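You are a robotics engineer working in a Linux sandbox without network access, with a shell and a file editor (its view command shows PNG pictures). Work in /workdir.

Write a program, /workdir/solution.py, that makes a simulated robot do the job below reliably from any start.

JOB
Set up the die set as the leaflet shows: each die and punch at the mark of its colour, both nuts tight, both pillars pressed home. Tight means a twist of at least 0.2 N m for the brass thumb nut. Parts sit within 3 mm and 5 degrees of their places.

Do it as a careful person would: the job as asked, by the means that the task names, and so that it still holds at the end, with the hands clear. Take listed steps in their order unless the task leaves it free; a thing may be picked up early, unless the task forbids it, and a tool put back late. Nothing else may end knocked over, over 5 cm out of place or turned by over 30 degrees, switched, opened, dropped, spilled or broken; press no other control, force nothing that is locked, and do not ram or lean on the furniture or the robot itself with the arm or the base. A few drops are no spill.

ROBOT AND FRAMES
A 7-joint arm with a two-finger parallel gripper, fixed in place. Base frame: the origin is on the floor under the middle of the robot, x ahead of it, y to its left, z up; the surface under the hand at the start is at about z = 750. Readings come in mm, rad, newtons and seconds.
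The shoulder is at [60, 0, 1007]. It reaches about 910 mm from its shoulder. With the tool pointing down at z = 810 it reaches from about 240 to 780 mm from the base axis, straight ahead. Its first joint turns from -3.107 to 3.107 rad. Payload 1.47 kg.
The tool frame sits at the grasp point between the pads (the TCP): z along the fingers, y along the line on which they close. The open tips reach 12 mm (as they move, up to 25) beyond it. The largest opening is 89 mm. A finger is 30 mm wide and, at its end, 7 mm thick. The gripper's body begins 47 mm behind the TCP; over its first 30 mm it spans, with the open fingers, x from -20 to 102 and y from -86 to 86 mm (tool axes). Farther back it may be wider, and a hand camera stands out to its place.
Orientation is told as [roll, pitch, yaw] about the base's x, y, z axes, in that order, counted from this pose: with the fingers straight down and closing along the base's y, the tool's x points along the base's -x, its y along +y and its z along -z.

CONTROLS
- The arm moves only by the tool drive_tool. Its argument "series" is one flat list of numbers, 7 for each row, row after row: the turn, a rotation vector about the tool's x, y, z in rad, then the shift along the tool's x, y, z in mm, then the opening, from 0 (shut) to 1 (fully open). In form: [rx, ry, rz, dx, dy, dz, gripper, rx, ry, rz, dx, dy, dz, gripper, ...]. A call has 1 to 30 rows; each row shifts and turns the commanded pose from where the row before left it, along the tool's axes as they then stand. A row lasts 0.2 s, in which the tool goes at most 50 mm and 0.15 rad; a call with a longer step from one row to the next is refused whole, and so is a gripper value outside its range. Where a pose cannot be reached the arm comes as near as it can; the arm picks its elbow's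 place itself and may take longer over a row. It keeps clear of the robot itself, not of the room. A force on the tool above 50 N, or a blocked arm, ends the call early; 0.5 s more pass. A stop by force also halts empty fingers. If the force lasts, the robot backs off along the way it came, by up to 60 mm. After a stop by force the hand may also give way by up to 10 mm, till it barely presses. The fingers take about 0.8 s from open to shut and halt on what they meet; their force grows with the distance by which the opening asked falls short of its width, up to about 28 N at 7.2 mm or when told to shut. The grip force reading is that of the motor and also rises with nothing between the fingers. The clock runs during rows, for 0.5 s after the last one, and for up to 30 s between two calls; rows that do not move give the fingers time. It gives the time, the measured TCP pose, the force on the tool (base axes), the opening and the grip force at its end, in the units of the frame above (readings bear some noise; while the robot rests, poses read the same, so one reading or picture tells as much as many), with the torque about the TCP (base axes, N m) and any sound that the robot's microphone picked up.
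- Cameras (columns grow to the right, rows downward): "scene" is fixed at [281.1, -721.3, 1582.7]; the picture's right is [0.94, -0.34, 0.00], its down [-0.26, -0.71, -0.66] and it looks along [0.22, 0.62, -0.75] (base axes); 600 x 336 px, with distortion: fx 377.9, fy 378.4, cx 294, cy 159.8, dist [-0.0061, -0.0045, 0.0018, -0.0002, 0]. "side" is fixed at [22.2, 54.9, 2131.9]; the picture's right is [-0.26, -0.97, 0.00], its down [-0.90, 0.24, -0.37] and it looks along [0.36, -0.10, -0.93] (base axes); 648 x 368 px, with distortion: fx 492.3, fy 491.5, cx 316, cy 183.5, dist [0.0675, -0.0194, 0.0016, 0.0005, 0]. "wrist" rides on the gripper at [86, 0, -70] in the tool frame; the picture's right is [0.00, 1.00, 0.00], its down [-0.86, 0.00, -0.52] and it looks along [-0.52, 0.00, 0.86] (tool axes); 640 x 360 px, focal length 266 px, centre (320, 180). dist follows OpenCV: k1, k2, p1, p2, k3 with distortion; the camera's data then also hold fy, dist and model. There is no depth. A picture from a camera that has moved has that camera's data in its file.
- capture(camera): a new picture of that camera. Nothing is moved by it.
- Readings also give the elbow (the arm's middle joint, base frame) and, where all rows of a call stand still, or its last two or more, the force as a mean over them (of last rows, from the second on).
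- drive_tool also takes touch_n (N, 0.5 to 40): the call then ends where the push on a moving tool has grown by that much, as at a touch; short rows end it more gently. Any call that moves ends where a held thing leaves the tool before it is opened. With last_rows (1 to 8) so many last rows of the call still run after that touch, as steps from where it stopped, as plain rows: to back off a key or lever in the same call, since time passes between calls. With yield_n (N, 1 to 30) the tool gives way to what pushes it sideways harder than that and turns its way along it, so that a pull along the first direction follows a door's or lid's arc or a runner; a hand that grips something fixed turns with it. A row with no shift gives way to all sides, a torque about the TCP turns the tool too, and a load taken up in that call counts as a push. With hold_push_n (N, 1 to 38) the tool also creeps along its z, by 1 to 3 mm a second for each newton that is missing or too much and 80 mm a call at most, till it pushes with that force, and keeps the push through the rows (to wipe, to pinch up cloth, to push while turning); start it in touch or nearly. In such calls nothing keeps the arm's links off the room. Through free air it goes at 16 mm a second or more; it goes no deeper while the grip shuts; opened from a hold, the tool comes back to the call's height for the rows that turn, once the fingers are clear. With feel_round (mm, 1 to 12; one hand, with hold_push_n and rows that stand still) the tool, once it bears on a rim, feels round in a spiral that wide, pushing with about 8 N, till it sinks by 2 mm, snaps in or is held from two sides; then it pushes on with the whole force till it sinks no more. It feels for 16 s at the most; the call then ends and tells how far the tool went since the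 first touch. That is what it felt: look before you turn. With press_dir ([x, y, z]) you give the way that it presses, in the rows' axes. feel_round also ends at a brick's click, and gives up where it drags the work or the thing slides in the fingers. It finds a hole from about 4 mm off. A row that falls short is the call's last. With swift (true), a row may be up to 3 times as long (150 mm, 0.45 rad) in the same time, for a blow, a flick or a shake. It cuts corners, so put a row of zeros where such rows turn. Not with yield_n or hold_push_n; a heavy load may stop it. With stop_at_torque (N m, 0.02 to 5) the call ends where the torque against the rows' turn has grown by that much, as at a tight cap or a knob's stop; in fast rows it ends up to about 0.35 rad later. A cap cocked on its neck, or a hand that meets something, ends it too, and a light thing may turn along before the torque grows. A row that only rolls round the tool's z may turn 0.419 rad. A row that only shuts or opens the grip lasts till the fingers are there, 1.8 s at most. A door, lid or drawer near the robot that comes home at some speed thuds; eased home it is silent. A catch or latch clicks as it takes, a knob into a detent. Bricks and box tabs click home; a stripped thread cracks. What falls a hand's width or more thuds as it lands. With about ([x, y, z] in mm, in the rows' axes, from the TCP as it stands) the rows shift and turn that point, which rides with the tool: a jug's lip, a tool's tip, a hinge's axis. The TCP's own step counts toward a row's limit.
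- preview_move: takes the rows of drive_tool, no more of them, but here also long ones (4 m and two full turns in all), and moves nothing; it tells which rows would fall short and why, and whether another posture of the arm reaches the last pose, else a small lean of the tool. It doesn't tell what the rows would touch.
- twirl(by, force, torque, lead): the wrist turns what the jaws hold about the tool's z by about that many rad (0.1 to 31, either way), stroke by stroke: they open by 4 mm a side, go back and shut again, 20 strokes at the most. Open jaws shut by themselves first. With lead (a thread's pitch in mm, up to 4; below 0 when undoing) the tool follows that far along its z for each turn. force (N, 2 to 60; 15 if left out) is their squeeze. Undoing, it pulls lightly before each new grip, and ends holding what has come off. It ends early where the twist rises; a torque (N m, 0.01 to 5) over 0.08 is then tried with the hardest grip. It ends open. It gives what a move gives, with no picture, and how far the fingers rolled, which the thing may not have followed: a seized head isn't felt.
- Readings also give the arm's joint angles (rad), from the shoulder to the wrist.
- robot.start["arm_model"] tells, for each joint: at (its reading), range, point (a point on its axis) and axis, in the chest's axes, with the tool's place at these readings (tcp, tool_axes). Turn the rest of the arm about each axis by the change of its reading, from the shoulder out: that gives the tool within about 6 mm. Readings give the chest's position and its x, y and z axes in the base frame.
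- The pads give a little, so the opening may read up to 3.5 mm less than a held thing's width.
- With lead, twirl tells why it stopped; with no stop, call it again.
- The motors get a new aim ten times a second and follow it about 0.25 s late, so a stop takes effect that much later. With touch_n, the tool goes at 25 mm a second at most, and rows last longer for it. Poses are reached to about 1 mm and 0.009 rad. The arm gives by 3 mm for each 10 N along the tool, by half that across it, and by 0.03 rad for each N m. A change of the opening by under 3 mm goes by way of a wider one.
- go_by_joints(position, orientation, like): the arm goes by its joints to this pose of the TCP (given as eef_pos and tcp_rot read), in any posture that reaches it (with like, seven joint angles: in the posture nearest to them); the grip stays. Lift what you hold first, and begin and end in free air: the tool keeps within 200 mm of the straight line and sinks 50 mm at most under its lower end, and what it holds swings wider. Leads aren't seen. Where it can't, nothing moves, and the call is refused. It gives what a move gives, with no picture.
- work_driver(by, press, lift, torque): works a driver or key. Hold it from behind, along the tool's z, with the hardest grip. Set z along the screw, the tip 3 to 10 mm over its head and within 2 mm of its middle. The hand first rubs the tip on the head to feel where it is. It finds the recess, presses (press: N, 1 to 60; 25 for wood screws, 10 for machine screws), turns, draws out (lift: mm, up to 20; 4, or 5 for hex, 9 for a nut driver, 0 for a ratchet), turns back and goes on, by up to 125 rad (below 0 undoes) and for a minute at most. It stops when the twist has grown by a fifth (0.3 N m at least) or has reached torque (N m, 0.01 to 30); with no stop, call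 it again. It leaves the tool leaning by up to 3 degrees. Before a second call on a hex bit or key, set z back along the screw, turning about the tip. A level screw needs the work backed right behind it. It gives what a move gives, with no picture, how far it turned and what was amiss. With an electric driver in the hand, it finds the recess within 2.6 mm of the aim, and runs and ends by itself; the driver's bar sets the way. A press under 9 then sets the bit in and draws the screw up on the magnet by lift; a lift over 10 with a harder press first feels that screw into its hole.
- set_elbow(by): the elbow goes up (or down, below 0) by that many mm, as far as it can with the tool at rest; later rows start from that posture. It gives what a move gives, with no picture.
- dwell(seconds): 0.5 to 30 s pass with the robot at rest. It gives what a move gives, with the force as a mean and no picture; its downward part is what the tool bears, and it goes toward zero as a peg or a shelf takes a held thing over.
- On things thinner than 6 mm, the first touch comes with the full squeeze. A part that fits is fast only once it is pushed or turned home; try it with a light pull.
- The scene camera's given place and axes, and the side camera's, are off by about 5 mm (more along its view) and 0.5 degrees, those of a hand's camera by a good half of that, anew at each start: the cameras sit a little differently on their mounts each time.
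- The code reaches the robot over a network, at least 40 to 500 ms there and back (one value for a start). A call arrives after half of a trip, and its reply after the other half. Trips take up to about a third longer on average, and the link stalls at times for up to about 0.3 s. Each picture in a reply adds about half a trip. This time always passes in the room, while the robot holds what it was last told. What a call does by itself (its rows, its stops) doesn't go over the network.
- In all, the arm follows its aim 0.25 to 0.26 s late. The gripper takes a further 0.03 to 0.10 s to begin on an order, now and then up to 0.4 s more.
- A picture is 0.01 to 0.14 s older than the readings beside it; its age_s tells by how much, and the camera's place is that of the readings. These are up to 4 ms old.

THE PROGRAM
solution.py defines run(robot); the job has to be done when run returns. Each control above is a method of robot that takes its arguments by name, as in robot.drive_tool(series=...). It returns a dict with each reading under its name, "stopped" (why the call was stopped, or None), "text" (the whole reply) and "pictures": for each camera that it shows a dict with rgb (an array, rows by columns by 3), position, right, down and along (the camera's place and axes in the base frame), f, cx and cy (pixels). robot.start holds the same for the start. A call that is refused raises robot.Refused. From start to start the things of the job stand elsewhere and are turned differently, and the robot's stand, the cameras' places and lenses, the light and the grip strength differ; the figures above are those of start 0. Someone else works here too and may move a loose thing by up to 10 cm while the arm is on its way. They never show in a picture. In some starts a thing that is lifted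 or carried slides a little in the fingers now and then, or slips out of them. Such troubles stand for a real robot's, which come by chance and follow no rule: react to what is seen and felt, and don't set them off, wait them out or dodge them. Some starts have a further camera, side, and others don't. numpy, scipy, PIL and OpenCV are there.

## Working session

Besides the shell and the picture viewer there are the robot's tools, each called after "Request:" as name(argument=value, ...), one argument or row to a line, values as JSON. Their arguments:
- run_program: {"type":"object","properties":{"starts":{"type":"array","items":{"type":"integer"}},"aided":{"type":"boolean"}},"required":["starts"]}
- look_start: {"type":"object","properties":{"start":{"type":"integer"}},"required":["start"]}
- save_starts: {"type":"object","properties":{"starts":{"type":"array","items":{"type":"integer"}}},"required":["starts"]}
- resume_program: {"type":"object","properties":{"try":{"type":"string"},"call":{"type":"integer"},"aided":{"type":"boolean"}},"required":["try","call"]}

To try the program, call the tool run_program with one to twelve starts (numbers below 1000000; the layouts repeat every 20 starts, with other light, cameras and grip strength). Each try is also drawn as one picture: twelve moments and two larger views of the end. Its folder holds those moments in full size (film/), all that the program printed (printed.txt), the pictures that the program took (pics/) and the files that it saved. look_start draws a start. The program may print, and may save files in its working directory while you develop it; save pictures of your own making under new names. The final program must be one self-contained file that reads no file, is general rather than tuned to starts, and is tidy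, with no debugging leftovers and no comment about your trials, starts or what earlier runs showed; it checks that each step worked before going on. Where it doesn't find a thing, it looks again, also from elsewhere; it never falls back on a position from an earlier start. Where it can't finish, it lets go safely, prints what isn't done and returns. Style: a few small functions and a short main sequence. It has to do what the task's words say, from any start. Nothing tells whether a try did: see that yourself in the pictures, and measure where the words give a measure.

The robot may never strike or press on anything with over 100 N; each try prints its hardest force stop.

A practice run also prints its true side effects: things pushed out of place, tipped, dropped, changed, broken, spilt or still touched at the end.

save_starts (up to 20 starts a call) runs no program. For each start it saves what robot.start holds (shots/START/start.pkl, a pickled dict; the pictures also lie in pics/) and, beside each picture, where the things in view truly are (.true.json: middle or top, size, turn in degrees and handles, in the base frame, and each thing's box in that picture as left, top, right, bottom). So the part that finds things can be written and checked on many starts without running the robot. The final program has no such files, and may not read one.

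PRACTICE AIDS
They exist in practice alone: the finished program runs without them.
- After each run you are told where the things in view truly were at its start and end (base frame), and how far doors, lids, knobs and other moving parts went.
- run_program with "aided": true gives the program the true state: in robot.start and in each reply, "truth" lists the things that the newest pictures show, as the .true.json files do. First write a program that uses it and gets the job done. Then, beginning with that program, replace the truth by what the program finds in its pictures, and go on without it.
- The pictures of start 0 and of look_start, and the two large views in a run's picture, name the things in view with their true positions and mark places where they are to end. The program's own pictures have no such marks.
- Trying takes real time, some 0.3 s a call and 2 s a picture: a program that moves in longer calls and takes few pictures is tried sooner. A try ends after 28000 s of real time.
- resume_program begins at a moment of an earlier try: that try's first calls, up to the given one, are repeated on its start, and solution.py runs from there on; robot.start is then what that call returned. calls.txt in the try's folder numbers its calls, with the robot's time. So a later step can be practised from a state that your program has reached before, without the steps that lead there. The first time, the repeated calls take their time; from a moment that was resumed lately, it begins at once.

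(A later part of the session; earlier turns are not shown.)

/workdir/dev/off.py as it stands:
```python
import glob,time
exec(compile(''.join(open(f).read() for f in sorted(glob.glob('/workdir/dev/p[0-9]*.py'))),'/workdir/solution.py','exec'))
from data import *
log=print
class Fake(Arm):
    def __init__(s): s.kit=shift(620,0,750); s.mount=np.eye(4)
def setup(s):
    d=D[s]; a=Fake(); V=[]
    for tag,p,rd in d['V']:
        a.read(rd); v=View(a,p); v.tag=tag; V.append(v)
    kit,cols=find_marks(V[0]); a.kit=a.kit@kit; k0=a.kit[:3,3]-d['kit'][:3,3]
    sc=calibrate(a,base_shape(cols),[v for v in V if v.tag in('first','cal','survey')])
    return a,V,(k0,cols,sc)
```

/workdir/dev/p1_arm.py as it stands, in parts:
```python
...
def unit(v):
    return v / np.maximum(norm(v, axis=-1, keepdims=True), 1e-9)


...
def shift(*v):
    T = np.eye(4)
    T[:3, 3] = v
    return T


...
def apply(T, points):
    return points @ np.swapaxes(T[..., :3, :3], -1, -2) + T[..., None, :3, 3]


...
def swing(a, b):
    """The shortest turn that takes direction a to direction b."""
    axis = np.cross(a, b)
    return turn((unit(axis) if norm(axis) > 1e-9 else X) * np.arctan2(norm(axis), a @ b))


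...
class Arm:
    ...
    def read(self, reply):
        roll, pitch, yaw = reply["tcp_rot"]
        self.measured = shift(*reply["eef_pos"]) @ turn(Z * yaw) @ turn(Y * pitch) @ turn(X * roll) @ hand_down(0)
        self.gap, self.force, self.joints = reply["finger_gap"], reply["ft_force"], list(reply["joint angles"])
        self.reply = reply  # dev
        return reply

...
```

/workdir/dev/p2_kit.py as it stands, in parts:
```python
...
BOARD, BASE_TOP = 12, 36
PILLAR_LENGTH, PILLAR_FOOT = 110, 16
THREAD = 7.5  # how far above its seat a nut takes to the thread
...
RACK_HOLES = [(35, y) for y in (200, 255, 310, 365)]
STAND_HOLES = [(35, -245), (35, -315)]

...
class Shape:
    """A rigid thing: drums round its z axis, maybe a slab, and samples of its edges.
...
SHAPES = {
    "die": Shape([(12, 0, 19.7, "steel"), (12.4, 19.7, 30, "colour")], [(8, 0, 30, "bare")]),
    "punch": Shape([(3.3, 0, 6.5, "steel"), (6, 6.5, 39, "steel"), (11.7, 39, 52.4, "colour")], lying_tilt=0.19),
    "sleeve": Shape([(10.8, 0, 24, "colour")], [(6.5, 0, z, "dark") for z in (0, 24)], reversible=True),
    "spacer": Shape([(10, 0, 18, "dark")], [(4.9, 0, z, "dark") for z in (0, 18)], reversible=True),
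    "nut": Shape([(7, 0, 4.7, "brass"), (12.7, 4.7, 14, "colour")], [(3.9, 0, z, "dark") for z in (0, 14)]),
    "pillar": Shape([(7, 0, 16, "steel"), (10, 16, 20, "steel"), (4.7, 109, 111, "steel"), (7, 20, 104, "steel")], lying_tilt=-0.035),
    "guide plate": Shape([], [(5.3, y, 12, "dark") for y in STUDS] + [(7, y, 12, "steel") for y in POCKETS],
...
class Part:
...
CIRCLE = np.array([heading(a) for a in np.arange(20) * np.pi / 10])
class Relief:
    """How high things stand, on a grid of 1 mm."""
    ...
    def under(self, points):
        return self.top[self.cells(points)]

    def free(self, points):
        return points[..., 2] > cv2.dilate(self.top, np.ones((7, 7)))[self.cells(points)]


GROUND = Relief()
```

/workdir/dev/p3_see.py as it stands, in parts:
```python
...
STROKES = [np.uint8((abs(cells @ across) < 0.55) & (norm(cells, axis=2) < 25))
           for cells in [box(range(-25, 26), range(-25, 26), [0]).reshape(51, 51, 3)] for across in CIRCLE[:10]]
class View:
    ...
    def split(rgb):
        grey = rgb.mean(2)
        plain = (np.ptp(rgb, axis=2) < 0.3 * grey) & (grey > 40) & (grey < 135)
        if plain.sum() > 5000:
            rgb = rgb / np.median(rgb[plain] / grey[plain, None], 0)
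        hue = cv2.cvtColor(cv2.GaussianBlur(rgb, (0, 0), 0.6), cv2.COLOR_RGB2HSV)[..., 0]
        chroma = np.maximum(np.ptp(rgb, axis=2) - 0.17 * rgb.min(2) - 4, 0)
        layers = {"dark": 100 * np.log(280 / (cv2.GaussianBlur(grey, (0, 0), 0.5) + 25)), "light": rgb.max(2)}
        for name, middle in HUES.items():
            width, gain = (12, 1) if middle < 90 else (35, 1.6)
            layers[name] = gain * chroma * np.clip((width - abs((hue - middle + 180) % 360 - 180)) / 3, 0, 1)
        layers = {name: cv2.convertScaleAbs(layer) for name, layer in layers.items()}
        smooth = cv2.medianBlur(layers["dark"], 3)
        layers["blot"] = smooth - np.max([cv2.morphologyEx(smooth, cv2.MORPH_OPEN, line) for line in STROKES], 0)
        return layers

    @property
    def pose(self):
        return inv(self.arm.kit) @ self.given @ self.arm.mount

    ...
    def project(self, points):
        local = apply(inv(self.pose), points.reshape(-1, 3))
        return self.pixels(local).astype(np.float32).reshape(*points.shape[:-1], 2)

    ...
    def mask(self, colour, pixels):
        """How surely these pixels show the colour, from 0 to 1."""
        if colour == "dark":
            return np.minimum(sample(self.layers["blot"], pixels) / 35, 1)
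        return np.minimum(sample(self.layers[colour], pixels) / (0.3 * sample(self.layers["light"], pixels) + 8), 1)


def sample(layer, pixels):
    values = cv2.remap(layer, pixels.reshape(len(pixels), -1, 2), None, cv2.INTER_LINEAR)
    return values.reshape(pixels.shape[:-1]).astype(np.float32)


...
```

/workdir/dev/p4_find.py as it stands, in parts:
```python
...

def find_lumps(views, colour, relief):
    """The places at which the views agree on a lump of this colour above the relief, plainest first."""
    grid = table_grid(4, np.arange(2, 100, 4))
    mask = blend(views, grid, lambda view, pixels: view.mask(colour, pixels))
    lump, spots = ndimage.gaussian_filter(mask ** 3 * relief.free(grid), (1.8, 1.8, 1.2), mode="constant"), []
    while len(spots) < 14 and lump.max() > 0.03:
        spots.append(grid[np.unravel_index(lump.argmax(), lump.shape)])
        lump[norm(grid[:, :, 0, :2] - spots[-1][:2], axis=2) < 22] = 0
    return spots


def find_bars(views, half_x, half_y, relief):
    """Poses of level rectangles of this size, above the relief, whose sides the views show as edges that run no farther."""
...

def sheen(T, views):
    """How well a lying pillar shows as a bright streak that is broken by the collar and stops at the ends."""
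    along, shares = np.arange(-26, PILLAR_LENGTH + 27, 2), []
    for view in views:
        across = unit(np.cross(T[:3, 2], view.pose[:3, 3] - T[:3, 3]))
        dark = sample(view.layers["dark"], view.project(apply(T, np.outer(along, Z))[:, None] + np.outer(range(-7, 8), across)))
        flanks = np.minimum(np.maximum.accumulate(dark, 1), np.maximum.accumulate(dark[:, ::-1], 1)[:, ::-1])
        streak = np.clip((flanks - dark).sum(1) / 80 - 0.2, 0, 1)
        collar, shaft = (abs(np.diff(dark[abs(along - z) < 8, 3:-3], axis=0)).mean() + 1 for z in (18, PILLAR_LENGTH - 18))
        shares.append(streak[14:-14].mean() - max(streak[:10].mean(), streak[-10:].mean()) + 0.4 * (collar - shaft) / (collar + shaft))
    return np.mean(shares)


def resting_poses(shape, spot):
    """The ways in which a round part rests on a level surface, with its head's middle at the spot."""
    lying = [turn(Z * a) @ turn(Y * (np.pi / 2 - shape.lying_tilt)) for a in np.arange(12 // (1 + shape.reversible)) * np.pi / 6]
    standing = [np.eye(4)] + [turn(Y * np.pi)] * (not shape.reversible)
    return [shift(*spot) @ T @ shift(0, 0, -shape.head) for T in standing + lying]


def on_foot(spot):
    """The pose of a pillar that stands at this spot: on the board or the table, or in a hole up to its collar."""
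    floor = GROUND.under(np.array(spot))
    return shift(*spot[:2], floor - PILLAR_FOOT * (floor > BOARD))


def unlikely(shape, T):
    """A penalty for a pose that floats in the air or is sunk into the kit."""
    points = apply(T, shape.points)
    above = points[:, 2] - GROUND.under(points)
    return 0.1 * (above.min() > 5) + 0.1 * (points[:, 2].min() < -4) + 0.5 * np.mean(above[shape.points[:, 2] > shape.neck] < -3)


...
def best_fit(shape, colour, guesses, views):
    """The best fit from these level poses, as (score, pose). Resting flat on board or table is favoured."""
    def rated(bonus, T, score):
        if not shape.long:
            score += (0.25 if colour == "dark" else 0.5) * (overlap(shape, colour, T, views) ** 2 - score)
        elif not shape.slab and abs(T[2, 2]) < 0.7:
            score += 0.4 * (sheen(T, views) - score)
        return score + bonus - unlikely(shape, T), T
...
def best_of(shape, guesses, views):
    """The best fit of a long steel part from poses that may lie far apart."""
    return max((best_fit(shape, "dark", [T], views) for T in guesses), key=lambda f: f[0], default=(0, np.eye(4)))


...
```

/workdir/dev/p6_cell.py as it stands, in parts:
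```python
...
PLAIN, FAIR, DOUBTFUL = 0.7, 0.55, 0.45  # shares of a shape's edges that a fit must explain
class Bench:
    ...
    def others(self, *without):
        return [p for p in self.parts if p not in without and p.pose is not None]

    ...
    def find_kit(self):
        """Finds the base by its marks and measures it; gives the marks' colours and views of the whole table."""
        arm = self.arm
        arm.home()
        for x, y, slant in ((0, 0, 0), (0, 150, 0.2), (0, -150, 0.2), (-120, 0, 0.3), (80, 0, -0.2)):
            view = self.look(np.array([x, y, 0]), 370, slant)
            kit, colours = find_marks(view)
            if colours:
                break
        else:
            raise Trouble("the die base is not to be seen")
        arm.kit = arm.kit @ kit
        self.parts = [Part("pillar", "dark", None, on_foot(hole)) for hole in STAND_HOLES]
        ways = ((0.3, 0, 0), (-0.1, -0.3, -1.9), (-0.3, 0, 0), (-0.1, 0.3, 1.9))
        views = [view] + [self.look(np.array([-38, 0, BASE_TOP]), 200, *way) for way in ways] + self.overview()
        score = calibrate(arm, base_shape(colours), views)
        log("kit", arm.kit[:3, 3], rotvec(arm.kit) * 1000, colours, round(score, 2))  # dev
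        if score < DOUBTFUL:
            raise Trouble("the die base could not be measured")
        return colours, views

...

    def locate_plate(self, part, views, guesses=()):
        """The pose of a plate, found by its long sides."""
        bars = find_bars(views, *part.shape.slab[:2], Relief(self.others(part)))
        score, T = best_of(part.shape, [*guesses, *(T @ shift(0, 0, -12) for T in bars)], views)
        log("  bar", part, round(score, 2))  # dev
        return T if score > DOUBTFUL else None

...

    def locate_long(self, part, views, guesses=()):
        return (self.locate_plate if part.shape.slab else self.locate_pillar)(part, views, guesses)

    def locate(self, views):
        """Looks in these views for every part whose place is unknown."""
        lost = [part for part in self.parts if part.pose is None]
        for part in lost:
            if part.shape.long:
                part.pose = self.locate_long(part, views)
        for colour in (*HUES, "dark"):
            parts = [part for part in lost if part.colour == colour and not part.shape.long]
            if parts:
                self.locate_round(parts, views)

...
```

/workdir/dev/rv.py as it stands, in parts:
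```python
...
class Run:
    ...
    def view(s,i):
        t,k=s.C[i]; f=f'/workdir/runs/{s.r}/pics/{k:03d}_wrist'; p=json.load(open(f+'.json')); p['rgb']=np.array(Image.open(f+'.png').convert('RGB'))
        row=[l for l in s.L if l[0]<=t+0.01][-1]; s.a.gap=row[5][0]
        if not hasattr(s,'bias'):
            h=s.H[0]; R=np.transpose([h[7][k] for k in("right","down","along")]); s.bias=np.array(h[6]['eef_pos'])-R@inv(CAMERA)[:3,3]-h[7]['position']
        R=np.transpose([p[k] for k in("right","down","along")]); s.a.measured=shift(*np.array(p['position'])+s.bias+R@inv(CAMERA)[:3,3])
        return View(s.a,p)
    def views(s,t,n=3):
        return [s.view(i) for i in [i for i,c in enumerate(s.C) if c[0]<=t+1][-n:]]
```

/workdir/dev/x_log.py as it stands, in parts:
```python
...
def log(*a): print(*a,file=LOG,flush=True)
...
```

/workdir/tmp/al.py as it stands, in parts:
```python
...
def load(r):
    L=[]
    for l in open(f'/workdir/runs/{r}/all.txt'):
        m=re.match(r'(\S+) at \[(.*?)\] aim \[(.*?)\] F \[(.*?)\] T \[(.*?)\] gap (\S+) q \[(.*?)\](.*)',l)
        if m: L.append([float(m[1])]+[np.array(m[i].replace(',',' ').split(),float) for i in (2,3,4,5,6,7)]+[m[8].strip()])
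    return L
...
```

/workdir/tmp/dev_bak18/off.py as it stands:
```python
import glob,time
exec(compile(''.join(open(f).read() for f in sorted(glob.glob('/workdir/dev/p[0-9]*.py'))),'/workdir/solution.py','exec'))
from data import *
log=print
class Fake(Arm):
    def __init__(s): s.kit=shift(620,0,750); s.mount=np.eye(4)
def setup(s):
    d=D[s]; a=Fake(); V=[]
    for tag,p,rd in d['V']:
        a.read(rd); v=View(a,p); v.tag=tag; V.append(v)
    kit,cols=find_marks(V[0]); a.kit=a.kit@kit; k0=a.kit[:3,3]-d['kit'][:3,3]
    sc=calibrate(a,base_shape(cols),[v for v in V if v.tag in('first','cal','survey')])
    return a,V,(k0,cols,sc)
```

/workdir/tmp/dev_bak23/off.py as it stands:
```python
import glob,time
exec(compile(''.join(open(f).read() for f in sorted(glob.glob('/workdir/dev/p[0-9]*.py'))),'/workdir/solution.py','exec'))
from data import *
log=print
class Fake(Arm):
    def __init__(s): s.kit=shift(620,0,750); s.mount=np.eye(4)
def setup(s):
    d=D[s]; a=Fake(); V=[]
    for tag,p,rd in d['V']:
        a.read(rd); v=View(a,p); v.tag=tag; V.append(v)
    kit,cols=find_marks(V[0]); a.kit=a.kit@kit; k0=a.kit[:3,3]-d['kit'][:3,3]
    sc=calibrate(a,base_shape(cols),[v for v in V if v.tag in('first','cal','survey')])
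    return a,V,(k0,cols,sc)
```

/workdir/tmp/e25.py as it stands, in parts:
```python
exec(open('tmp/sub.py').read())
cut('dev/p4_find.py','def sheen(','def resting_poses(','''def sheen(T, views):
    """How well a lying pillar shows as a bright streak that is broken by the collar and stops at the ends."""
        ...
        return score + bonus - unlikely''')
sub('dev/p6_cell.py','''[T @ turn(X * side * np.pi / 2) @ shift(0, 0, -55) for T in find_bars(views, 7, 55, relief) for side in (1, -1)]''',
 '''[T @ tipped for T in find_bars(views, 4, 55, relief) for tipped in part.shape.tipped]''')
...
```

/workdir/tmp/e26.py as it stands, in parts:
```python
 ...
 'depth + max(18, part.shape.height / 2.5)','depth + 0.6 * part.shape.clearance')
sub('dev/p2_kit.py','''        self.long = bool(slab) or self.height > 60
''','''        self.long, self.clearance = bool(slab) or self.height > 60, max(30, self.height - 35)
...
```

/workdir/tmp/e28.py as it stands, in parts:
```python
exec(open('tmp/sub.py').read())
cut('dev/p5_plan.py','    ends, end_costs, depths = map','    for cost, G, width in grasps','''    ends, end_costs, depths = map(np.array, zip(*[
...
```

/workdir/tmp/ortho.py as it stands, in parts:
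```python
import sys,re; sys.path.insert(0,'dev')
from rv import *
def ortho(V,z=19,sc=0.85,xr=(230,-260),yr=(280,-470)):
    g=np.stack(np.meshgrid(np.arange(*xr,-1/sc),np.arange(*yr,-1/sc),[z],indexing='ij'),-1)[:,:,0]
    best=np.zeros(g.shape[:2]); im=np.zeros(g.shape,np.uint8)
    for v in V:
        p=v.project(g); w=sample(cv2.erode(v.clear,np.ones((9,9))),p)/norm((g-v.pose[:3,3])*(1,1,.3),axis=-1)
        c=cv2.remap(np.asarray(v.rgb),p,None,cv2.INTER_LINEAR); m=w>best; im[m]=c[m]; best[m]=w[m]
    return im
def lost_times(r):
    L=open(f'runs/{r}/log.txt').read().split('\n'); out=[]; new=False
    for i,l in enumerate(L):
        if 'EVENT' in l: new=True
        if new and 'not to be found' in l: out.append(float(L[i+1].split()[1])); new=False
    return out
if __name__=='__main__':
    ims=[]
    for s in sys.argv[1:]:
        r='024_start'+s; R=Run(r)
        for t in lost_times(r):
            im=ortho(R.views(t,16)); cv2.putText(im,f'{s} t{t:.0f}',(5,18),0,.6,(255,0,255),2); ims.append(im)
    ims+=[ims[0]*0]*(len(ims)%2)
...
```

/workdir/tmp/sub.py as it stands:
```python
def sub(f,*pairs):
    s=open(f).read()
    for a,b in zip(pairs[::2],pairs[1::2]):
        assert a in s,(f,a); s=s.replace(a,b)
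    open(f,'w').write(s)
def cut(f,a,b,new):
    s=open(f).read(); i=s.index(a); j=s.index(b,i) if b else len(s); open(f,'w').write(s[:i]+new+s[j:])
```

View /workdir/tmp/v.png

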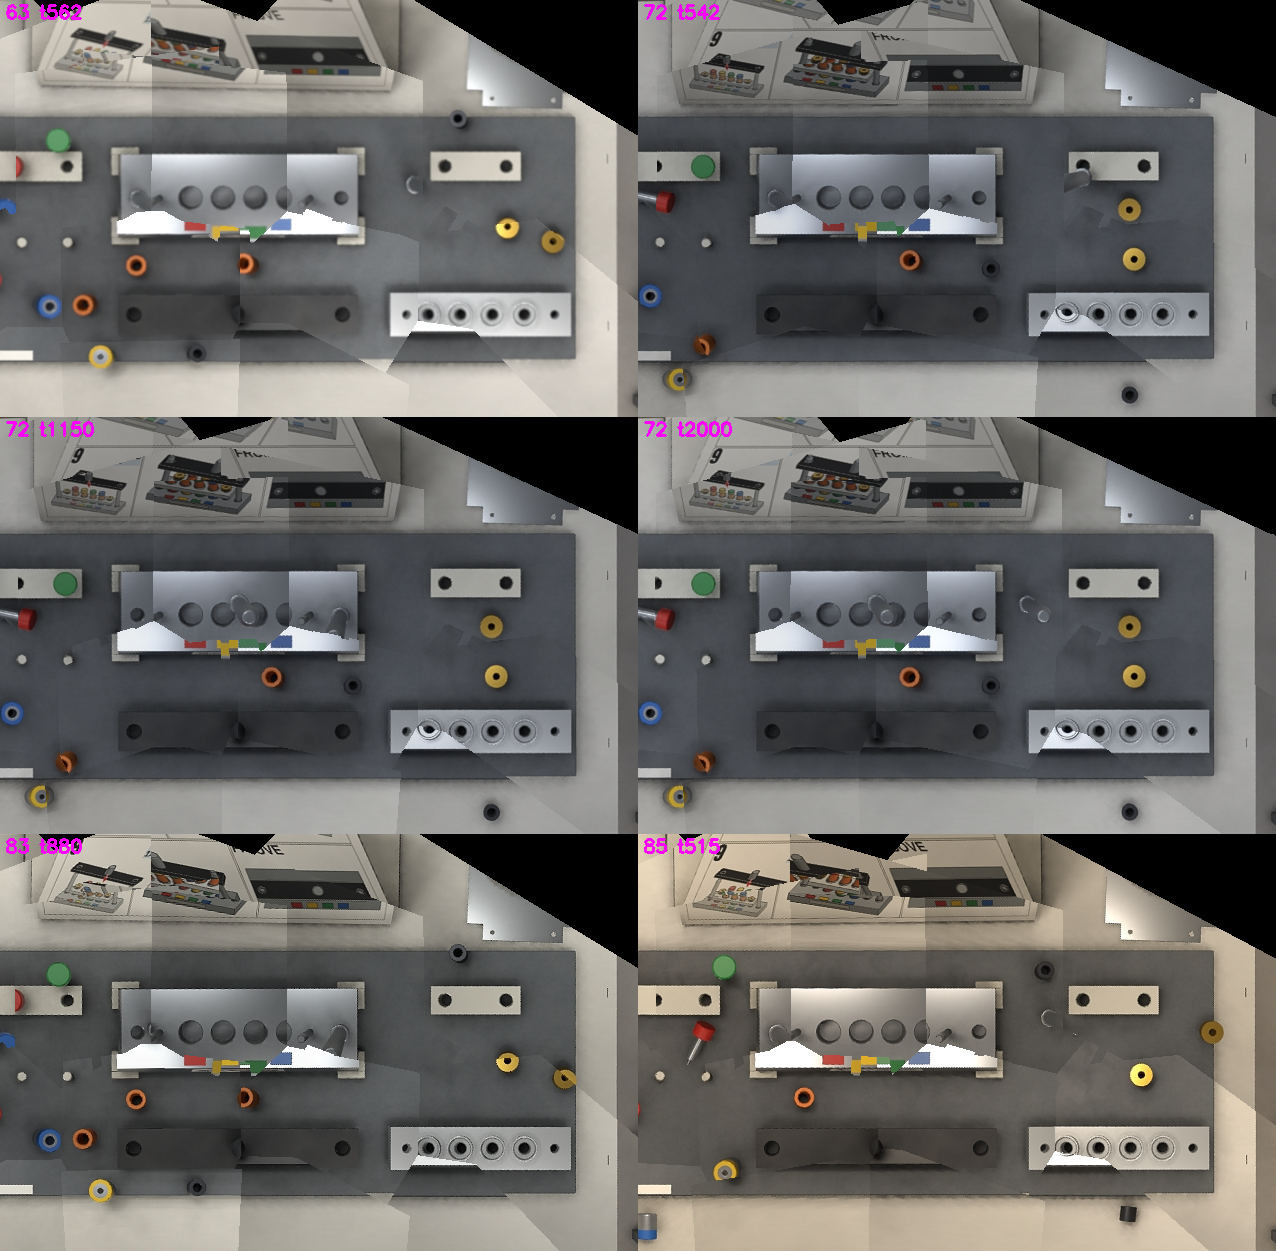

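```bash
cd /workdir && sed -i 's/sc=0.85,xr=(230,-260),yr=(280,-470)/sc=0.75,xr=(200,-210),yr=(370,-480)/' tmp/ortho.py && python3 tmp/ortho.py 84 86 87 88 90
```

```text
(no output)
```

View /workdir/tmp/v.png

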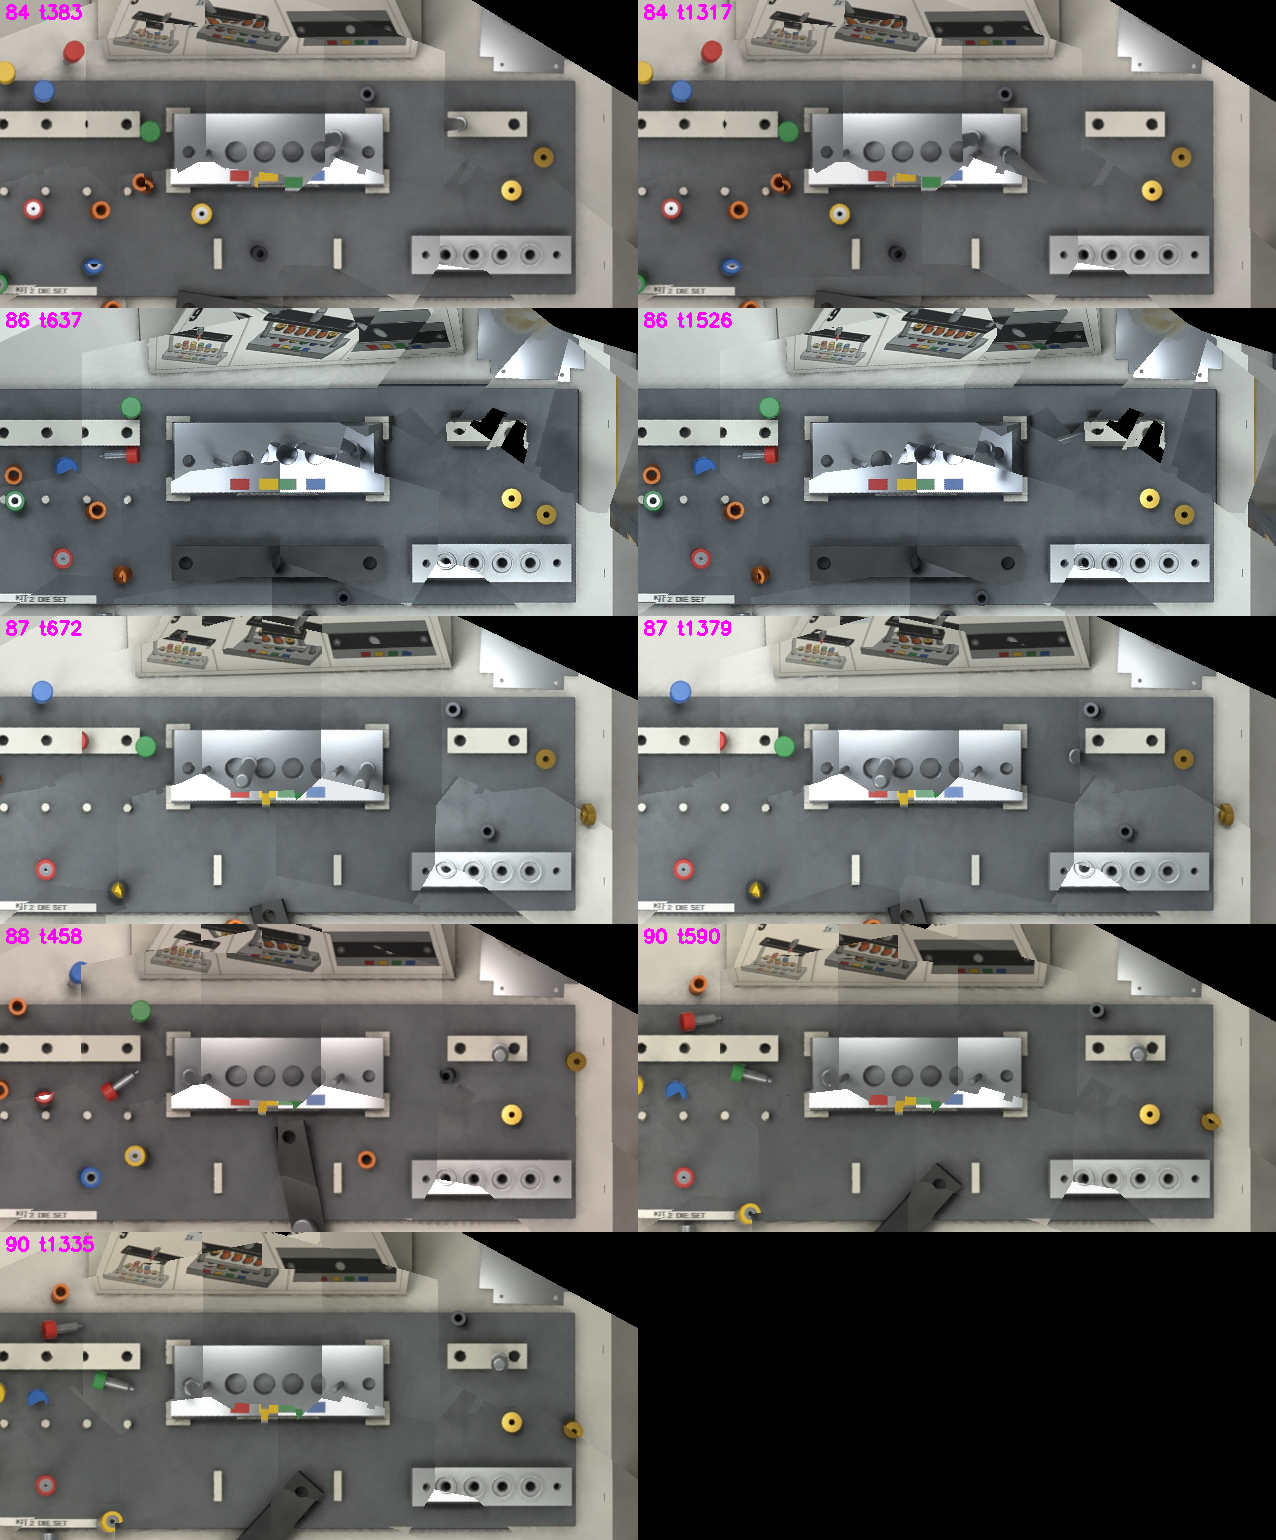

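```bash
cd /workdir && cat > tmp/pd.py <<'EOF'
import sys,re; sys.path.insert(0,'dev')
from rv import *
S=SHAPES['pillar']
RUNS={}
def run_(s):
    if s not in RUNS: RUNS[s]=Run(f'024_start{s}')
    return RUNS[s]
def drops(s):
    "(place, index of first capture after the drop)"
    R=run_(s); L=open(f'runs/024_start{s}/log.txt').read().split('\n'); out=[]; p=0
    for l in L:
        m=re.match(r'\[\d+s p(\d+)',l)
        if m: p=int(m[1])
        if 'in hand' in l: p+=1
        if 'EVENT drop' in l: out.append((np.array(l.split('[')[1].strip(']').split(),float),p))
    return out
def parts(s): return [Part(*p) for p in pickle.load(open(f'runs/024_start{s}/parts.pkl','rb'))]
if __name__=='__main__':
    rows=[]
    for s,k in ((63,0),(72,2),(85,1),(87,2),(90,2),(86,1)):
        at,i=drops(s)[k]; R=run_(s); ims=[]; V=[R.view(j) for j in range(i,i+6)]
        T=shift(*at[:2],GROUND.under(at)-(16 if s==90 else 0))
        for v in V:
            c=v.project(apply(T,55*Z))[0]; ims.append(cv2.resize(cv2.getRectSubPix(np.asarray(v.rgb),(140,140),tuple(map(float,c))),(210,210),interpolation=cv2.INTER_CUBIC))
        rows.append(np.hstack(ims))
        print(s,at,[(round(float(q),2),U[:3,3].round().tolist()) for W in (V[:3],V[3:]) for q,U in [best_fit(S,'dark',[T],W)]])
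    Image.fromarray(np.vstack(rows)).save('tmp/v.png')
EOF
python3 tmp/pd.py
```

```text
63 [  14.9 -204.   110. ] [(0.68, [15.0, -204.0, 12.0]), (0.63, [15.0, -204.0, 12.0])]
72 [   9.9 -176.4  110. ] [(0.64, [11.0, -176.0, 12.0]), (0.0, [10.0, -176.0, 12.0])]
85 [  14.5 -201.8  110. ] [(0.68, [15.0, -201.0, 12.0]), (0.72, [15.0, -201.0, 12.0])]
87 [  16.3 -212.   110. ] [(0.65, [15.0, -211.0, 12.0]), (0.56, [15.0, -211.0, 12.0])]
90 [  0.  122.   80.4] [(0.49, [1.0, 122.0, 22.0]), (0.0, [0.0, 122.0, 20.0])]
86 [ 12.1  -4.7 110. ] [(0.74, [15.0, -5.0, 35.0]), (0.66, [14.0, -4.0, 36.0])]
```

View /workdir/tmp/v.png

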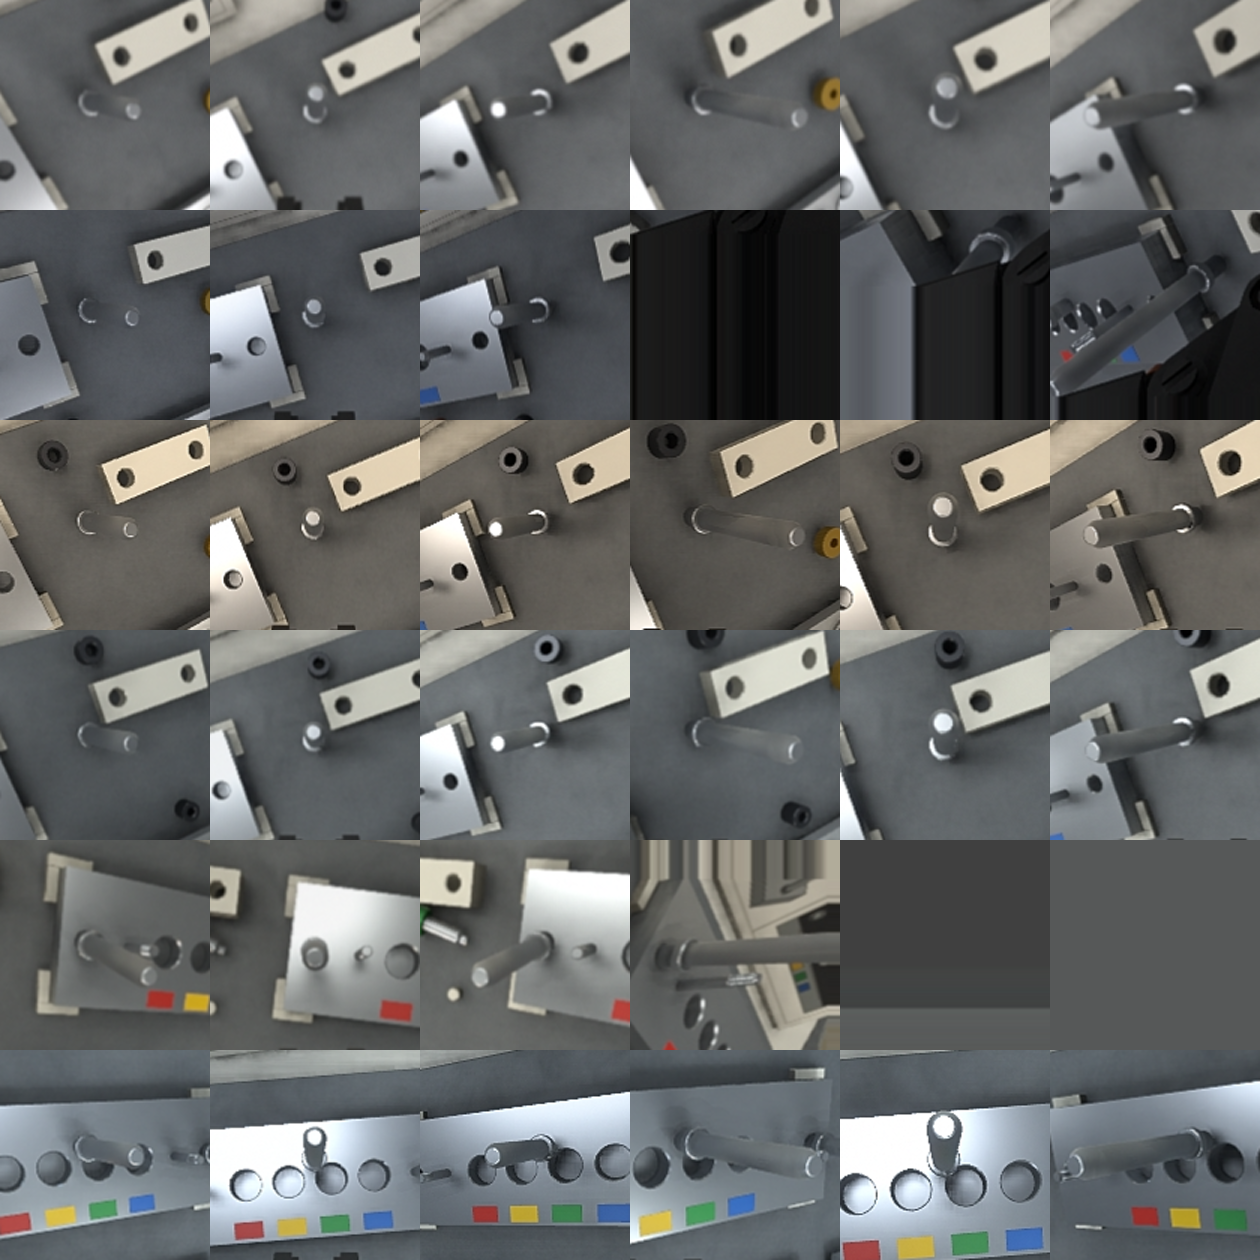

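```bash
cd /workdir && cat > tmp/e29.py <<'EOF'
exec(open('tmp/sub.py').read())
sub('dev/p2_kit.py','PILLAR_LENGTH, PILLAR_FOOT = 110, 16','PILLAR_LENGTH = 110.5',
 '''Shape([(7, 0, 16, "steel"), (10, 16, 20, "steel"), (4.7, 109, 111, "steel"), (7, 20, 104, "steel")], lying_tilt=-0.035),''',
 '''Shape([(7, 0, 16, "steel"), (10, 16, 20, "steel"), (4.7, 109, PILLAR_LENGTH, "steel"), (7, 20, 104, "steel")],
                    [(4.4, 0, PILLAR_LENGTH, "steel")], lying_tilt=-0.035),''',
 'STAND_HOLES = [(35, -245), (35, -315)]','PILLAR_SEATS = np.array([(35, -245, 12), (35, -315, 12), (0, 122, 20), (0, -122, 20)])  # in the stand, in the base')
sub('dev/p3_see.py','''        return layers
''','''        layers["glint"] = cv2.morphologyEx(smooth, cv2.MORPH_BLACKHAT, np.ones((21, 21)))
        return layers
''','''        if colour == "dark":
            return np.minimum(sample(self.layers["blot"], pixels) / 35, 1)
        return np.minimum(sample(self.layers[colour], pixels) / (0.3 * sample(self.layers["light"], pixels) + 8), 1)
''','''        full = {"dark": 35, "glint": 20}.get(colour) or 0.3 * sample(self.layers["light"], pixels) + 8
        return np.minimum(sample(self.layers["blot" if colour == "dark" else colour], pixels) / full, 1)
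''')
sub('dev/p4_find.py','def find_lumps(views, colour, relief):','def find_lumps(views, colour, relief, lowest=2):','np.arange(2, 100, 4))','np.arange(lowest, lowest + 98, 4))',
'''        elif not shape.slab and abs(T[2, 2]) < 0.7:''','''        elif not shape.slab:''')
cut('dev/p4_find.py','def sheen(','def resting_poses(','''def sheen(T, view):
    """How well a pillar shines: standing, by its top; lying, by a streak that is broken by the collar and stops at the ends."""
    if T[2, 2] > 0.9:
        return view.mask("glint", view.project(apply(T, 3 * CIRCLE + PILLAR_LENGTH * Z))).mean()
    along, across = np.arange(-26, PILLAR_LENGTH + 26, 2), unit(np.cross(T[:3, 2], view.pose[:3, 3] - T[:3, 3]))
    dark = sample(view.layers["dark"], view.project(apply(T, np.outer(along, Z))[:, None] + np.outer(range(-7, 8), across)))
    flanks = np.minimum(np.maximum.accumulate(dark, 1), np.maximum.accumulate(dark[:, ::-1], 1)[:, ::-1])
    streak = np.clip((flanks - dark).sum(1) / 60 - 0.2, 0, 1)
    collar, shaft = (abs(np.diff(dark[abs(along - z) < 8, 3:-3], axis=0)).mean() + 1 for z in (18, PILLAR_LENGTH - 18))
    return min(streak[14:-14].mean() - max(streak[:10].mean(), streak[-10:].mean()) / 2, 1.2 * (1 - shaft / collar))


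''')
sub('dev/p4_find.py','0.4 * (sheen(T, views) - score)','0.4 * (np.mean([sheen(T, view) for view in views]) - score)')
cut('dev/p4_find.py','def on_foot(','def unlikely(','''def on_foot(T, relief):
    """The fitted pose of an upright pillar, set down in the hole that it is in or on what lies under it."""
    collar, top = apply(T, np.outer((16, PILLAR_LENGTH), Z))
    for seat in PILLAR_SEATS:
        if norm((collar - seat)[:2]) < 6:
            return shift(*seat) @ swing(Z, unit(top - seat))
    return shift(*top[:2], relief.under(top + 5 * CIRCLE).max())


''')
cut('dev/p6_cell.py','    def locate_plate(','    def locate(self','''    def locate_long(self, part, views, guesses=()):
        """The pose of a plate or pillar: where it is guessed, else wherever it fits best."""
        shape, relief = part.shape, Relief(self.others(part))
        score, T = best_of(shape, guesses, views)
        if shape.slab or score < FAIR:
            score, T = best_of(shape, [*guesses, *long_poses(shape, views, relief)], views)
        log("  bar", part, round(score, 2))  # dev
        if score > DOUBTFUL:
            return T if shape.slab or T[2, 2] < 0.96 else on_foot(T, relief)

''')
sub('dev/p6_cell.py','''Part("pillar", "dark", None, on_foot(hole)) for hole in STAND_HOLES]''','''Part("pillar", "dark", None, shift(*seat)) for seat in PILLAR_SEATS[:2]]''')
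sub('dev/p4_find.py','def on_foot(','''def long_poses(shape, views, relief):
    """The poses in which the views suggest a plate or a pillar."""
    if shape.slab:
        return [T @ shift(0, 0, -12) for T in find_bars(views, *shape.slab[:2], relief)]
    feet = [*PILLAR_SEATS, *(top - PILLAR_LENGTH * Z for top in find_lumps(views, "glint", relief, 100))]
    return ([shift(*foot) for foot in feet if relief.free(foot + 80 * Z)]
            + [T @ tipped for T in find_bars(views, 4, 55, relief) for tipped in shape.tipped])


def on_foot(''')
EOF
python3 tmp/e29.py; cat > tmp/t33.py <<'EOF'
import sys; sys.path.insert(0,'tmp')
from pd import *
from ortho import lost_times
def rank(V,P):
    rel=Relief([p for p in P if p.kind!='pillar' and p.pose is not None])
    res=sorted((best_fit(S,'dark',[T],V) for T in long_poses(S,V,rel)),key=lambda r:-r[0]); out=[]
    for r in res:
        if all(norm(apply(r[1],55*Z)-apply(o[1],55*Z))>30 for o in out): out.append(r)
    return ' | '.join('%.2f %s t%.0f'%(s,' '.join('%.0f'%x for x in T[:3,3]),np.degrees(np.arccos(T[2,2].clip(-1,1)))) for s,T in out[:3])
for s in sys.argv[1:]:
    R=run_(s); P=parts(s)
    for at,i in drops(s):
        if i+3<=len(R.C): print(s,'drop',at[:2].round(),rank([R.view(j) for j in range(i,i+3)],P),flush=True)
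    for t in lost_times(f'024_start{s}'): print(s,'over',t,rank(R.views(t,16),P),flush=True)
EOF
(OMP_NUM_THREADS=1 timeout 570 python3 tmp/t33.py 63 72 83 84 85 > tmp/a.txt 2>&1 &); OMP_NUM_THREADS=1 timeout 570 python3 tmp/t33.py 86 87 88 89 90 > tmp/b.txt 2>&1; sleep 20; cat tmp/a.txt tmp/b.txt
```

```text
63 drop [  15. -204.] 0.58 -107 -274 16 t8 | 0.58 0 120 20 t0 | 0.51 66 3 15 t0
63 over 561.7 0.60 0 122 21 t0 | 0.47 131 33 0 t0 | 0.39 101 -217 0 t0
72 drop [  23. -248.] 0.63 135 -57 0 t0 | 0.62 0 116 24 t0 | 0.58 82 -47 12 t0
72 drop [11.  2.] 0.67 0 -124 28 t0 | 0.64 -108 -206 0 t0 | 0.63 -110 -259 5 t0
72 drop [  10. -176.] 0.62 -105 -280 0 t0 | 0.57 118 19 43 t0 | 0.54 103 -395 11 t92
72 over 541.5 0.61 0 122 20 t1 | 0.49 120 105 2 t4 | 0.48 109 71 0 t0
72 over 1150.2 0.53 0 -123 23 t0 | 0.45 102 43 12 t0 | 0.40 35 -317 12 t0
72 over 1999.7 0.56 100 -5 9 t6 | 0.52 107 43 2 t1 | 0.51 116 74 0 t0
83 drop [  35. -315.] 0.60 7 -373 21 t88 | 0.53 147 -106 -1 t5 | 0.52 152 -138 12 t82
83 drop [  2. 106.] 0.69 -0 -124 25 t0 | 0.62 104 45 0 t0 | 0.52 -115 -161 -18 t0
83 drop [  12. -189.] 0.74 5 108 35 t0 | 0.60 -105 -311 12 t0 | 0.58 -110 -253 -1 t3
83 over 879.9 0.59 114 43 0 t0 | 0.56 137 146 1 t5 | 0.56 101 -7 14 t2
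84 drop [ 20. -84.] 0.78 35 -245 12 t0 | 0.67 -104 -275 12 t0 | 0.61 -111 -240 1 t9
84 drop [   4. -143.] 0.70 4 -153 23 t92 | 0.62 -108 -271 0 t0 | 0.58 11 101 38 t8
84 drop [  31. -295.] 0.70 18 -279 23 t92 | 0.54 69 -79 12 t0 | 0.52 -108 -328 0 t0
84 over 382.7 0.66 35 -245 12 t0 | 0.49 126 30 0 t0 | 0.38 35 -318 12 t0
84 over 1316.9 0.49 126 30 0 t0 | 0.40 35 -317 12 t0 | 0.40 146 -114 0 t0
85 drop [  26. -155.] 0.68 35 -314 12 t0 | 0.62 30 -158 19 t76 | 0.61 -97 -249 0 t0
85 drop [  14. -202.] 0.60 -102 -312 12 t0 | 0.58 168 -101 0 t0 | 0.58 -102 -257 -4 t0
85 drop [  30. -187.] 0.61 -99 -279 0 t0 | 0.60 30 -245 3 t4 | 0.57 -97 -229 4 t0
85 over 515.4 0.63 0 121 29 t3 | 0.61 101 -13 12 t0 | 0.51 130 28 0 t0
86 drop [   0. -122.] 0.87 0 -122 29 t0 | 0.69 1 122 21 t3 | 0.62 107 -33 3 t0
86 drop [12. -5.] 0.69 -109 -265 0 t0 | 0.67 -1 -122 29 t0 | 0.53 -104 -172 16 t7
86 drop [   0. -124.] 0.66 160 30 0 t0 | 0.64 -108 -267 0 t0 | 0.62 -109 -213 0 t0
86 over 636.8 0.64 -122 -247 10 t2 | 0.48 130 20 -2 t2 | 0.42 38 -86 6 t15
86 over 1525.7 0.67 -134 -266 0 t0 | 0.64 126 24 -3 t5 | 0.63 -122 -246 15 t3
87 drop [  35. -315.] 0.84 35 -315 12 t0 | 0.54 81 -63 12 t0 | 0.42 72 -115 44 t0
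87 drop [ 8. 36.] 0.73 -0 -122 28 t1 | 0.57 -106 -235 12 t0 | 0.52 -60 288 14 t1
87 drop [  16. -212.] 0.63 -95 -265 0 t0 | 0.58 140 -8 29 t0 | 0.56 128 -35 58 t0
87 over 671.6 0.58 -1 -123 24 t1 | 0.50 131 -4 0 t0 | 0.44 92 73 60 t0
87 over 1379.2 0.51 129 -3 0 t0 | 0.40 32 -316 12 t0 | 0.36 111 -241 0 t0
88 drop [  32. -298.] 0.60 151 -119 0 t0 | 0.55 -106 -308 6 t0 | 0.53 80 -75 12 t0
88 over 457.9 0.59 0 122 22 t2 | 0.52 32 -316 12 t0 | 0.47 131 -7 0 t0
89 drop [   0. -122.] 0.79 1 120 21 t2 | 0.64 6 -156 23 t92 | 0.62 -99 -263 0 t0
89 drop [  30. -187.] 0.87 0 -121 28 t2 | 0.65 104 -54 0 t0 | 0.62 -104 -307 12 t0
90 drop [  0. 121.] 0.61 101 52 0 t0 | 0.59 -113 -154 0 t0 | 0.59 20 173 15 t85
90 drop [  31. -295.] 0.57 146 -58 0 t0 | 0.54 73 -69 12 t0 | 0.50 -101 -323 -7 t0
90 drop [  0. 122.] 0.64 1 122 19 t6 | 0.59 98 57 12 t0 | 0.59 -109 -145 0 t0
90 over 589.8 0.58 -0 123 29 t0 | 0.50 30 -313 12 t0 | 0.49 87 -94 0 t0
90 over 1335.3 0.58 98 -93 0 t0 | 0.50 31 -314 12 t0 | 0.48 122 41 0 t0
```

```bash
cd /workdir && cat > tmp/e30.py <<'EOF'
exec(open('tmp/sub.py').read())
sub('dev/p3_see.py','''        smooth = cv2.medianBlur(layers["dark"], 3)
        layers["blot"] = smooth - np.max([cv2.morphologyEx(smooth, cv2.MORPH_OPEN, line) for line in STROKES], 0)
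        layers["glint"] = cv2.morphologyEx(smooth, cv2.MORPH_BLACKHAT, np.ones((21, 21)))
''','''        smooth = cv2.medianBlur(layers["dark"], 3)
        for name, layer, part in (("blot", smooth, np.s_[:]), ("glint", 255 - smooth, np.s_[13:-13, 13:-13])):
            layers[name] = layer - np.max([cv2.morphologyEx(layer, cv2.MORPH_OPEN, line[part]) for line in STROKES], 0)
''')
EOF
python3 tmp/e30.py; cat > tmp/t34.py <<'EOF'
import sys; sys.path.insert(0,'tmp')
from pd import *
rows=[]
for s,k in ((63,0),(86,1)):
    at,i=drops(s)[k]; R=run_(s)
    V=[R.view(j) for j in range(i,i+3)]
    T=best_fit(S,'dark',[shift(*at[:2],GROUND.under(at))],V)[1]
    print(T[:3,3],[round(float(sheen(T,v)),2) for v in V],[x.tolist() for x in find_lumps(V,'glint',Relief([p for p in parts(s) if p.kind!='pillar']),100)])
    v=V[0]; rows.append(np.hstack([np.asarray(v.rgb),cv2.cvtColor(cv2.convertScaleAbs(v.layers['glint'],alpha=8),cv2.COLOR_GRAY2RGB)]))
Image.fromarray(np.vstack(rows)).save('tmp/v.png')
EOF
python3 tmp/t34.py
```

```text
[  14.6 -204.    12. ] [1.0, 1.0, 1.0] [[14, 48, 184], [14, 72, 172], [18, 96, 160], [14, -204, 120], [14, 24, 192], [-18, 64, 192], [-42, 64, 180], [18, 120, 148], [-38, 92, 164], [-42, 40, 192], [-14, 88, 184], [-38, 116, 152], [-66, -184, 156], [22, 144, 136]]
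[14.5 -4.6 35.2] [0.44, 1.0, 0.84] [[-122, 4, 108], [-10, 240, 116], [-14, 196, 164], [126, 20, 108], [-86, 16, 112], [-10, 172, 188], [118, -8, 108], [122, 292, 192], [118, -36, 108], [-10, 264, 104], [-2, 216, 136], [130, 316, 184], [54, 308, 112], [-98, -4, 144]]
```

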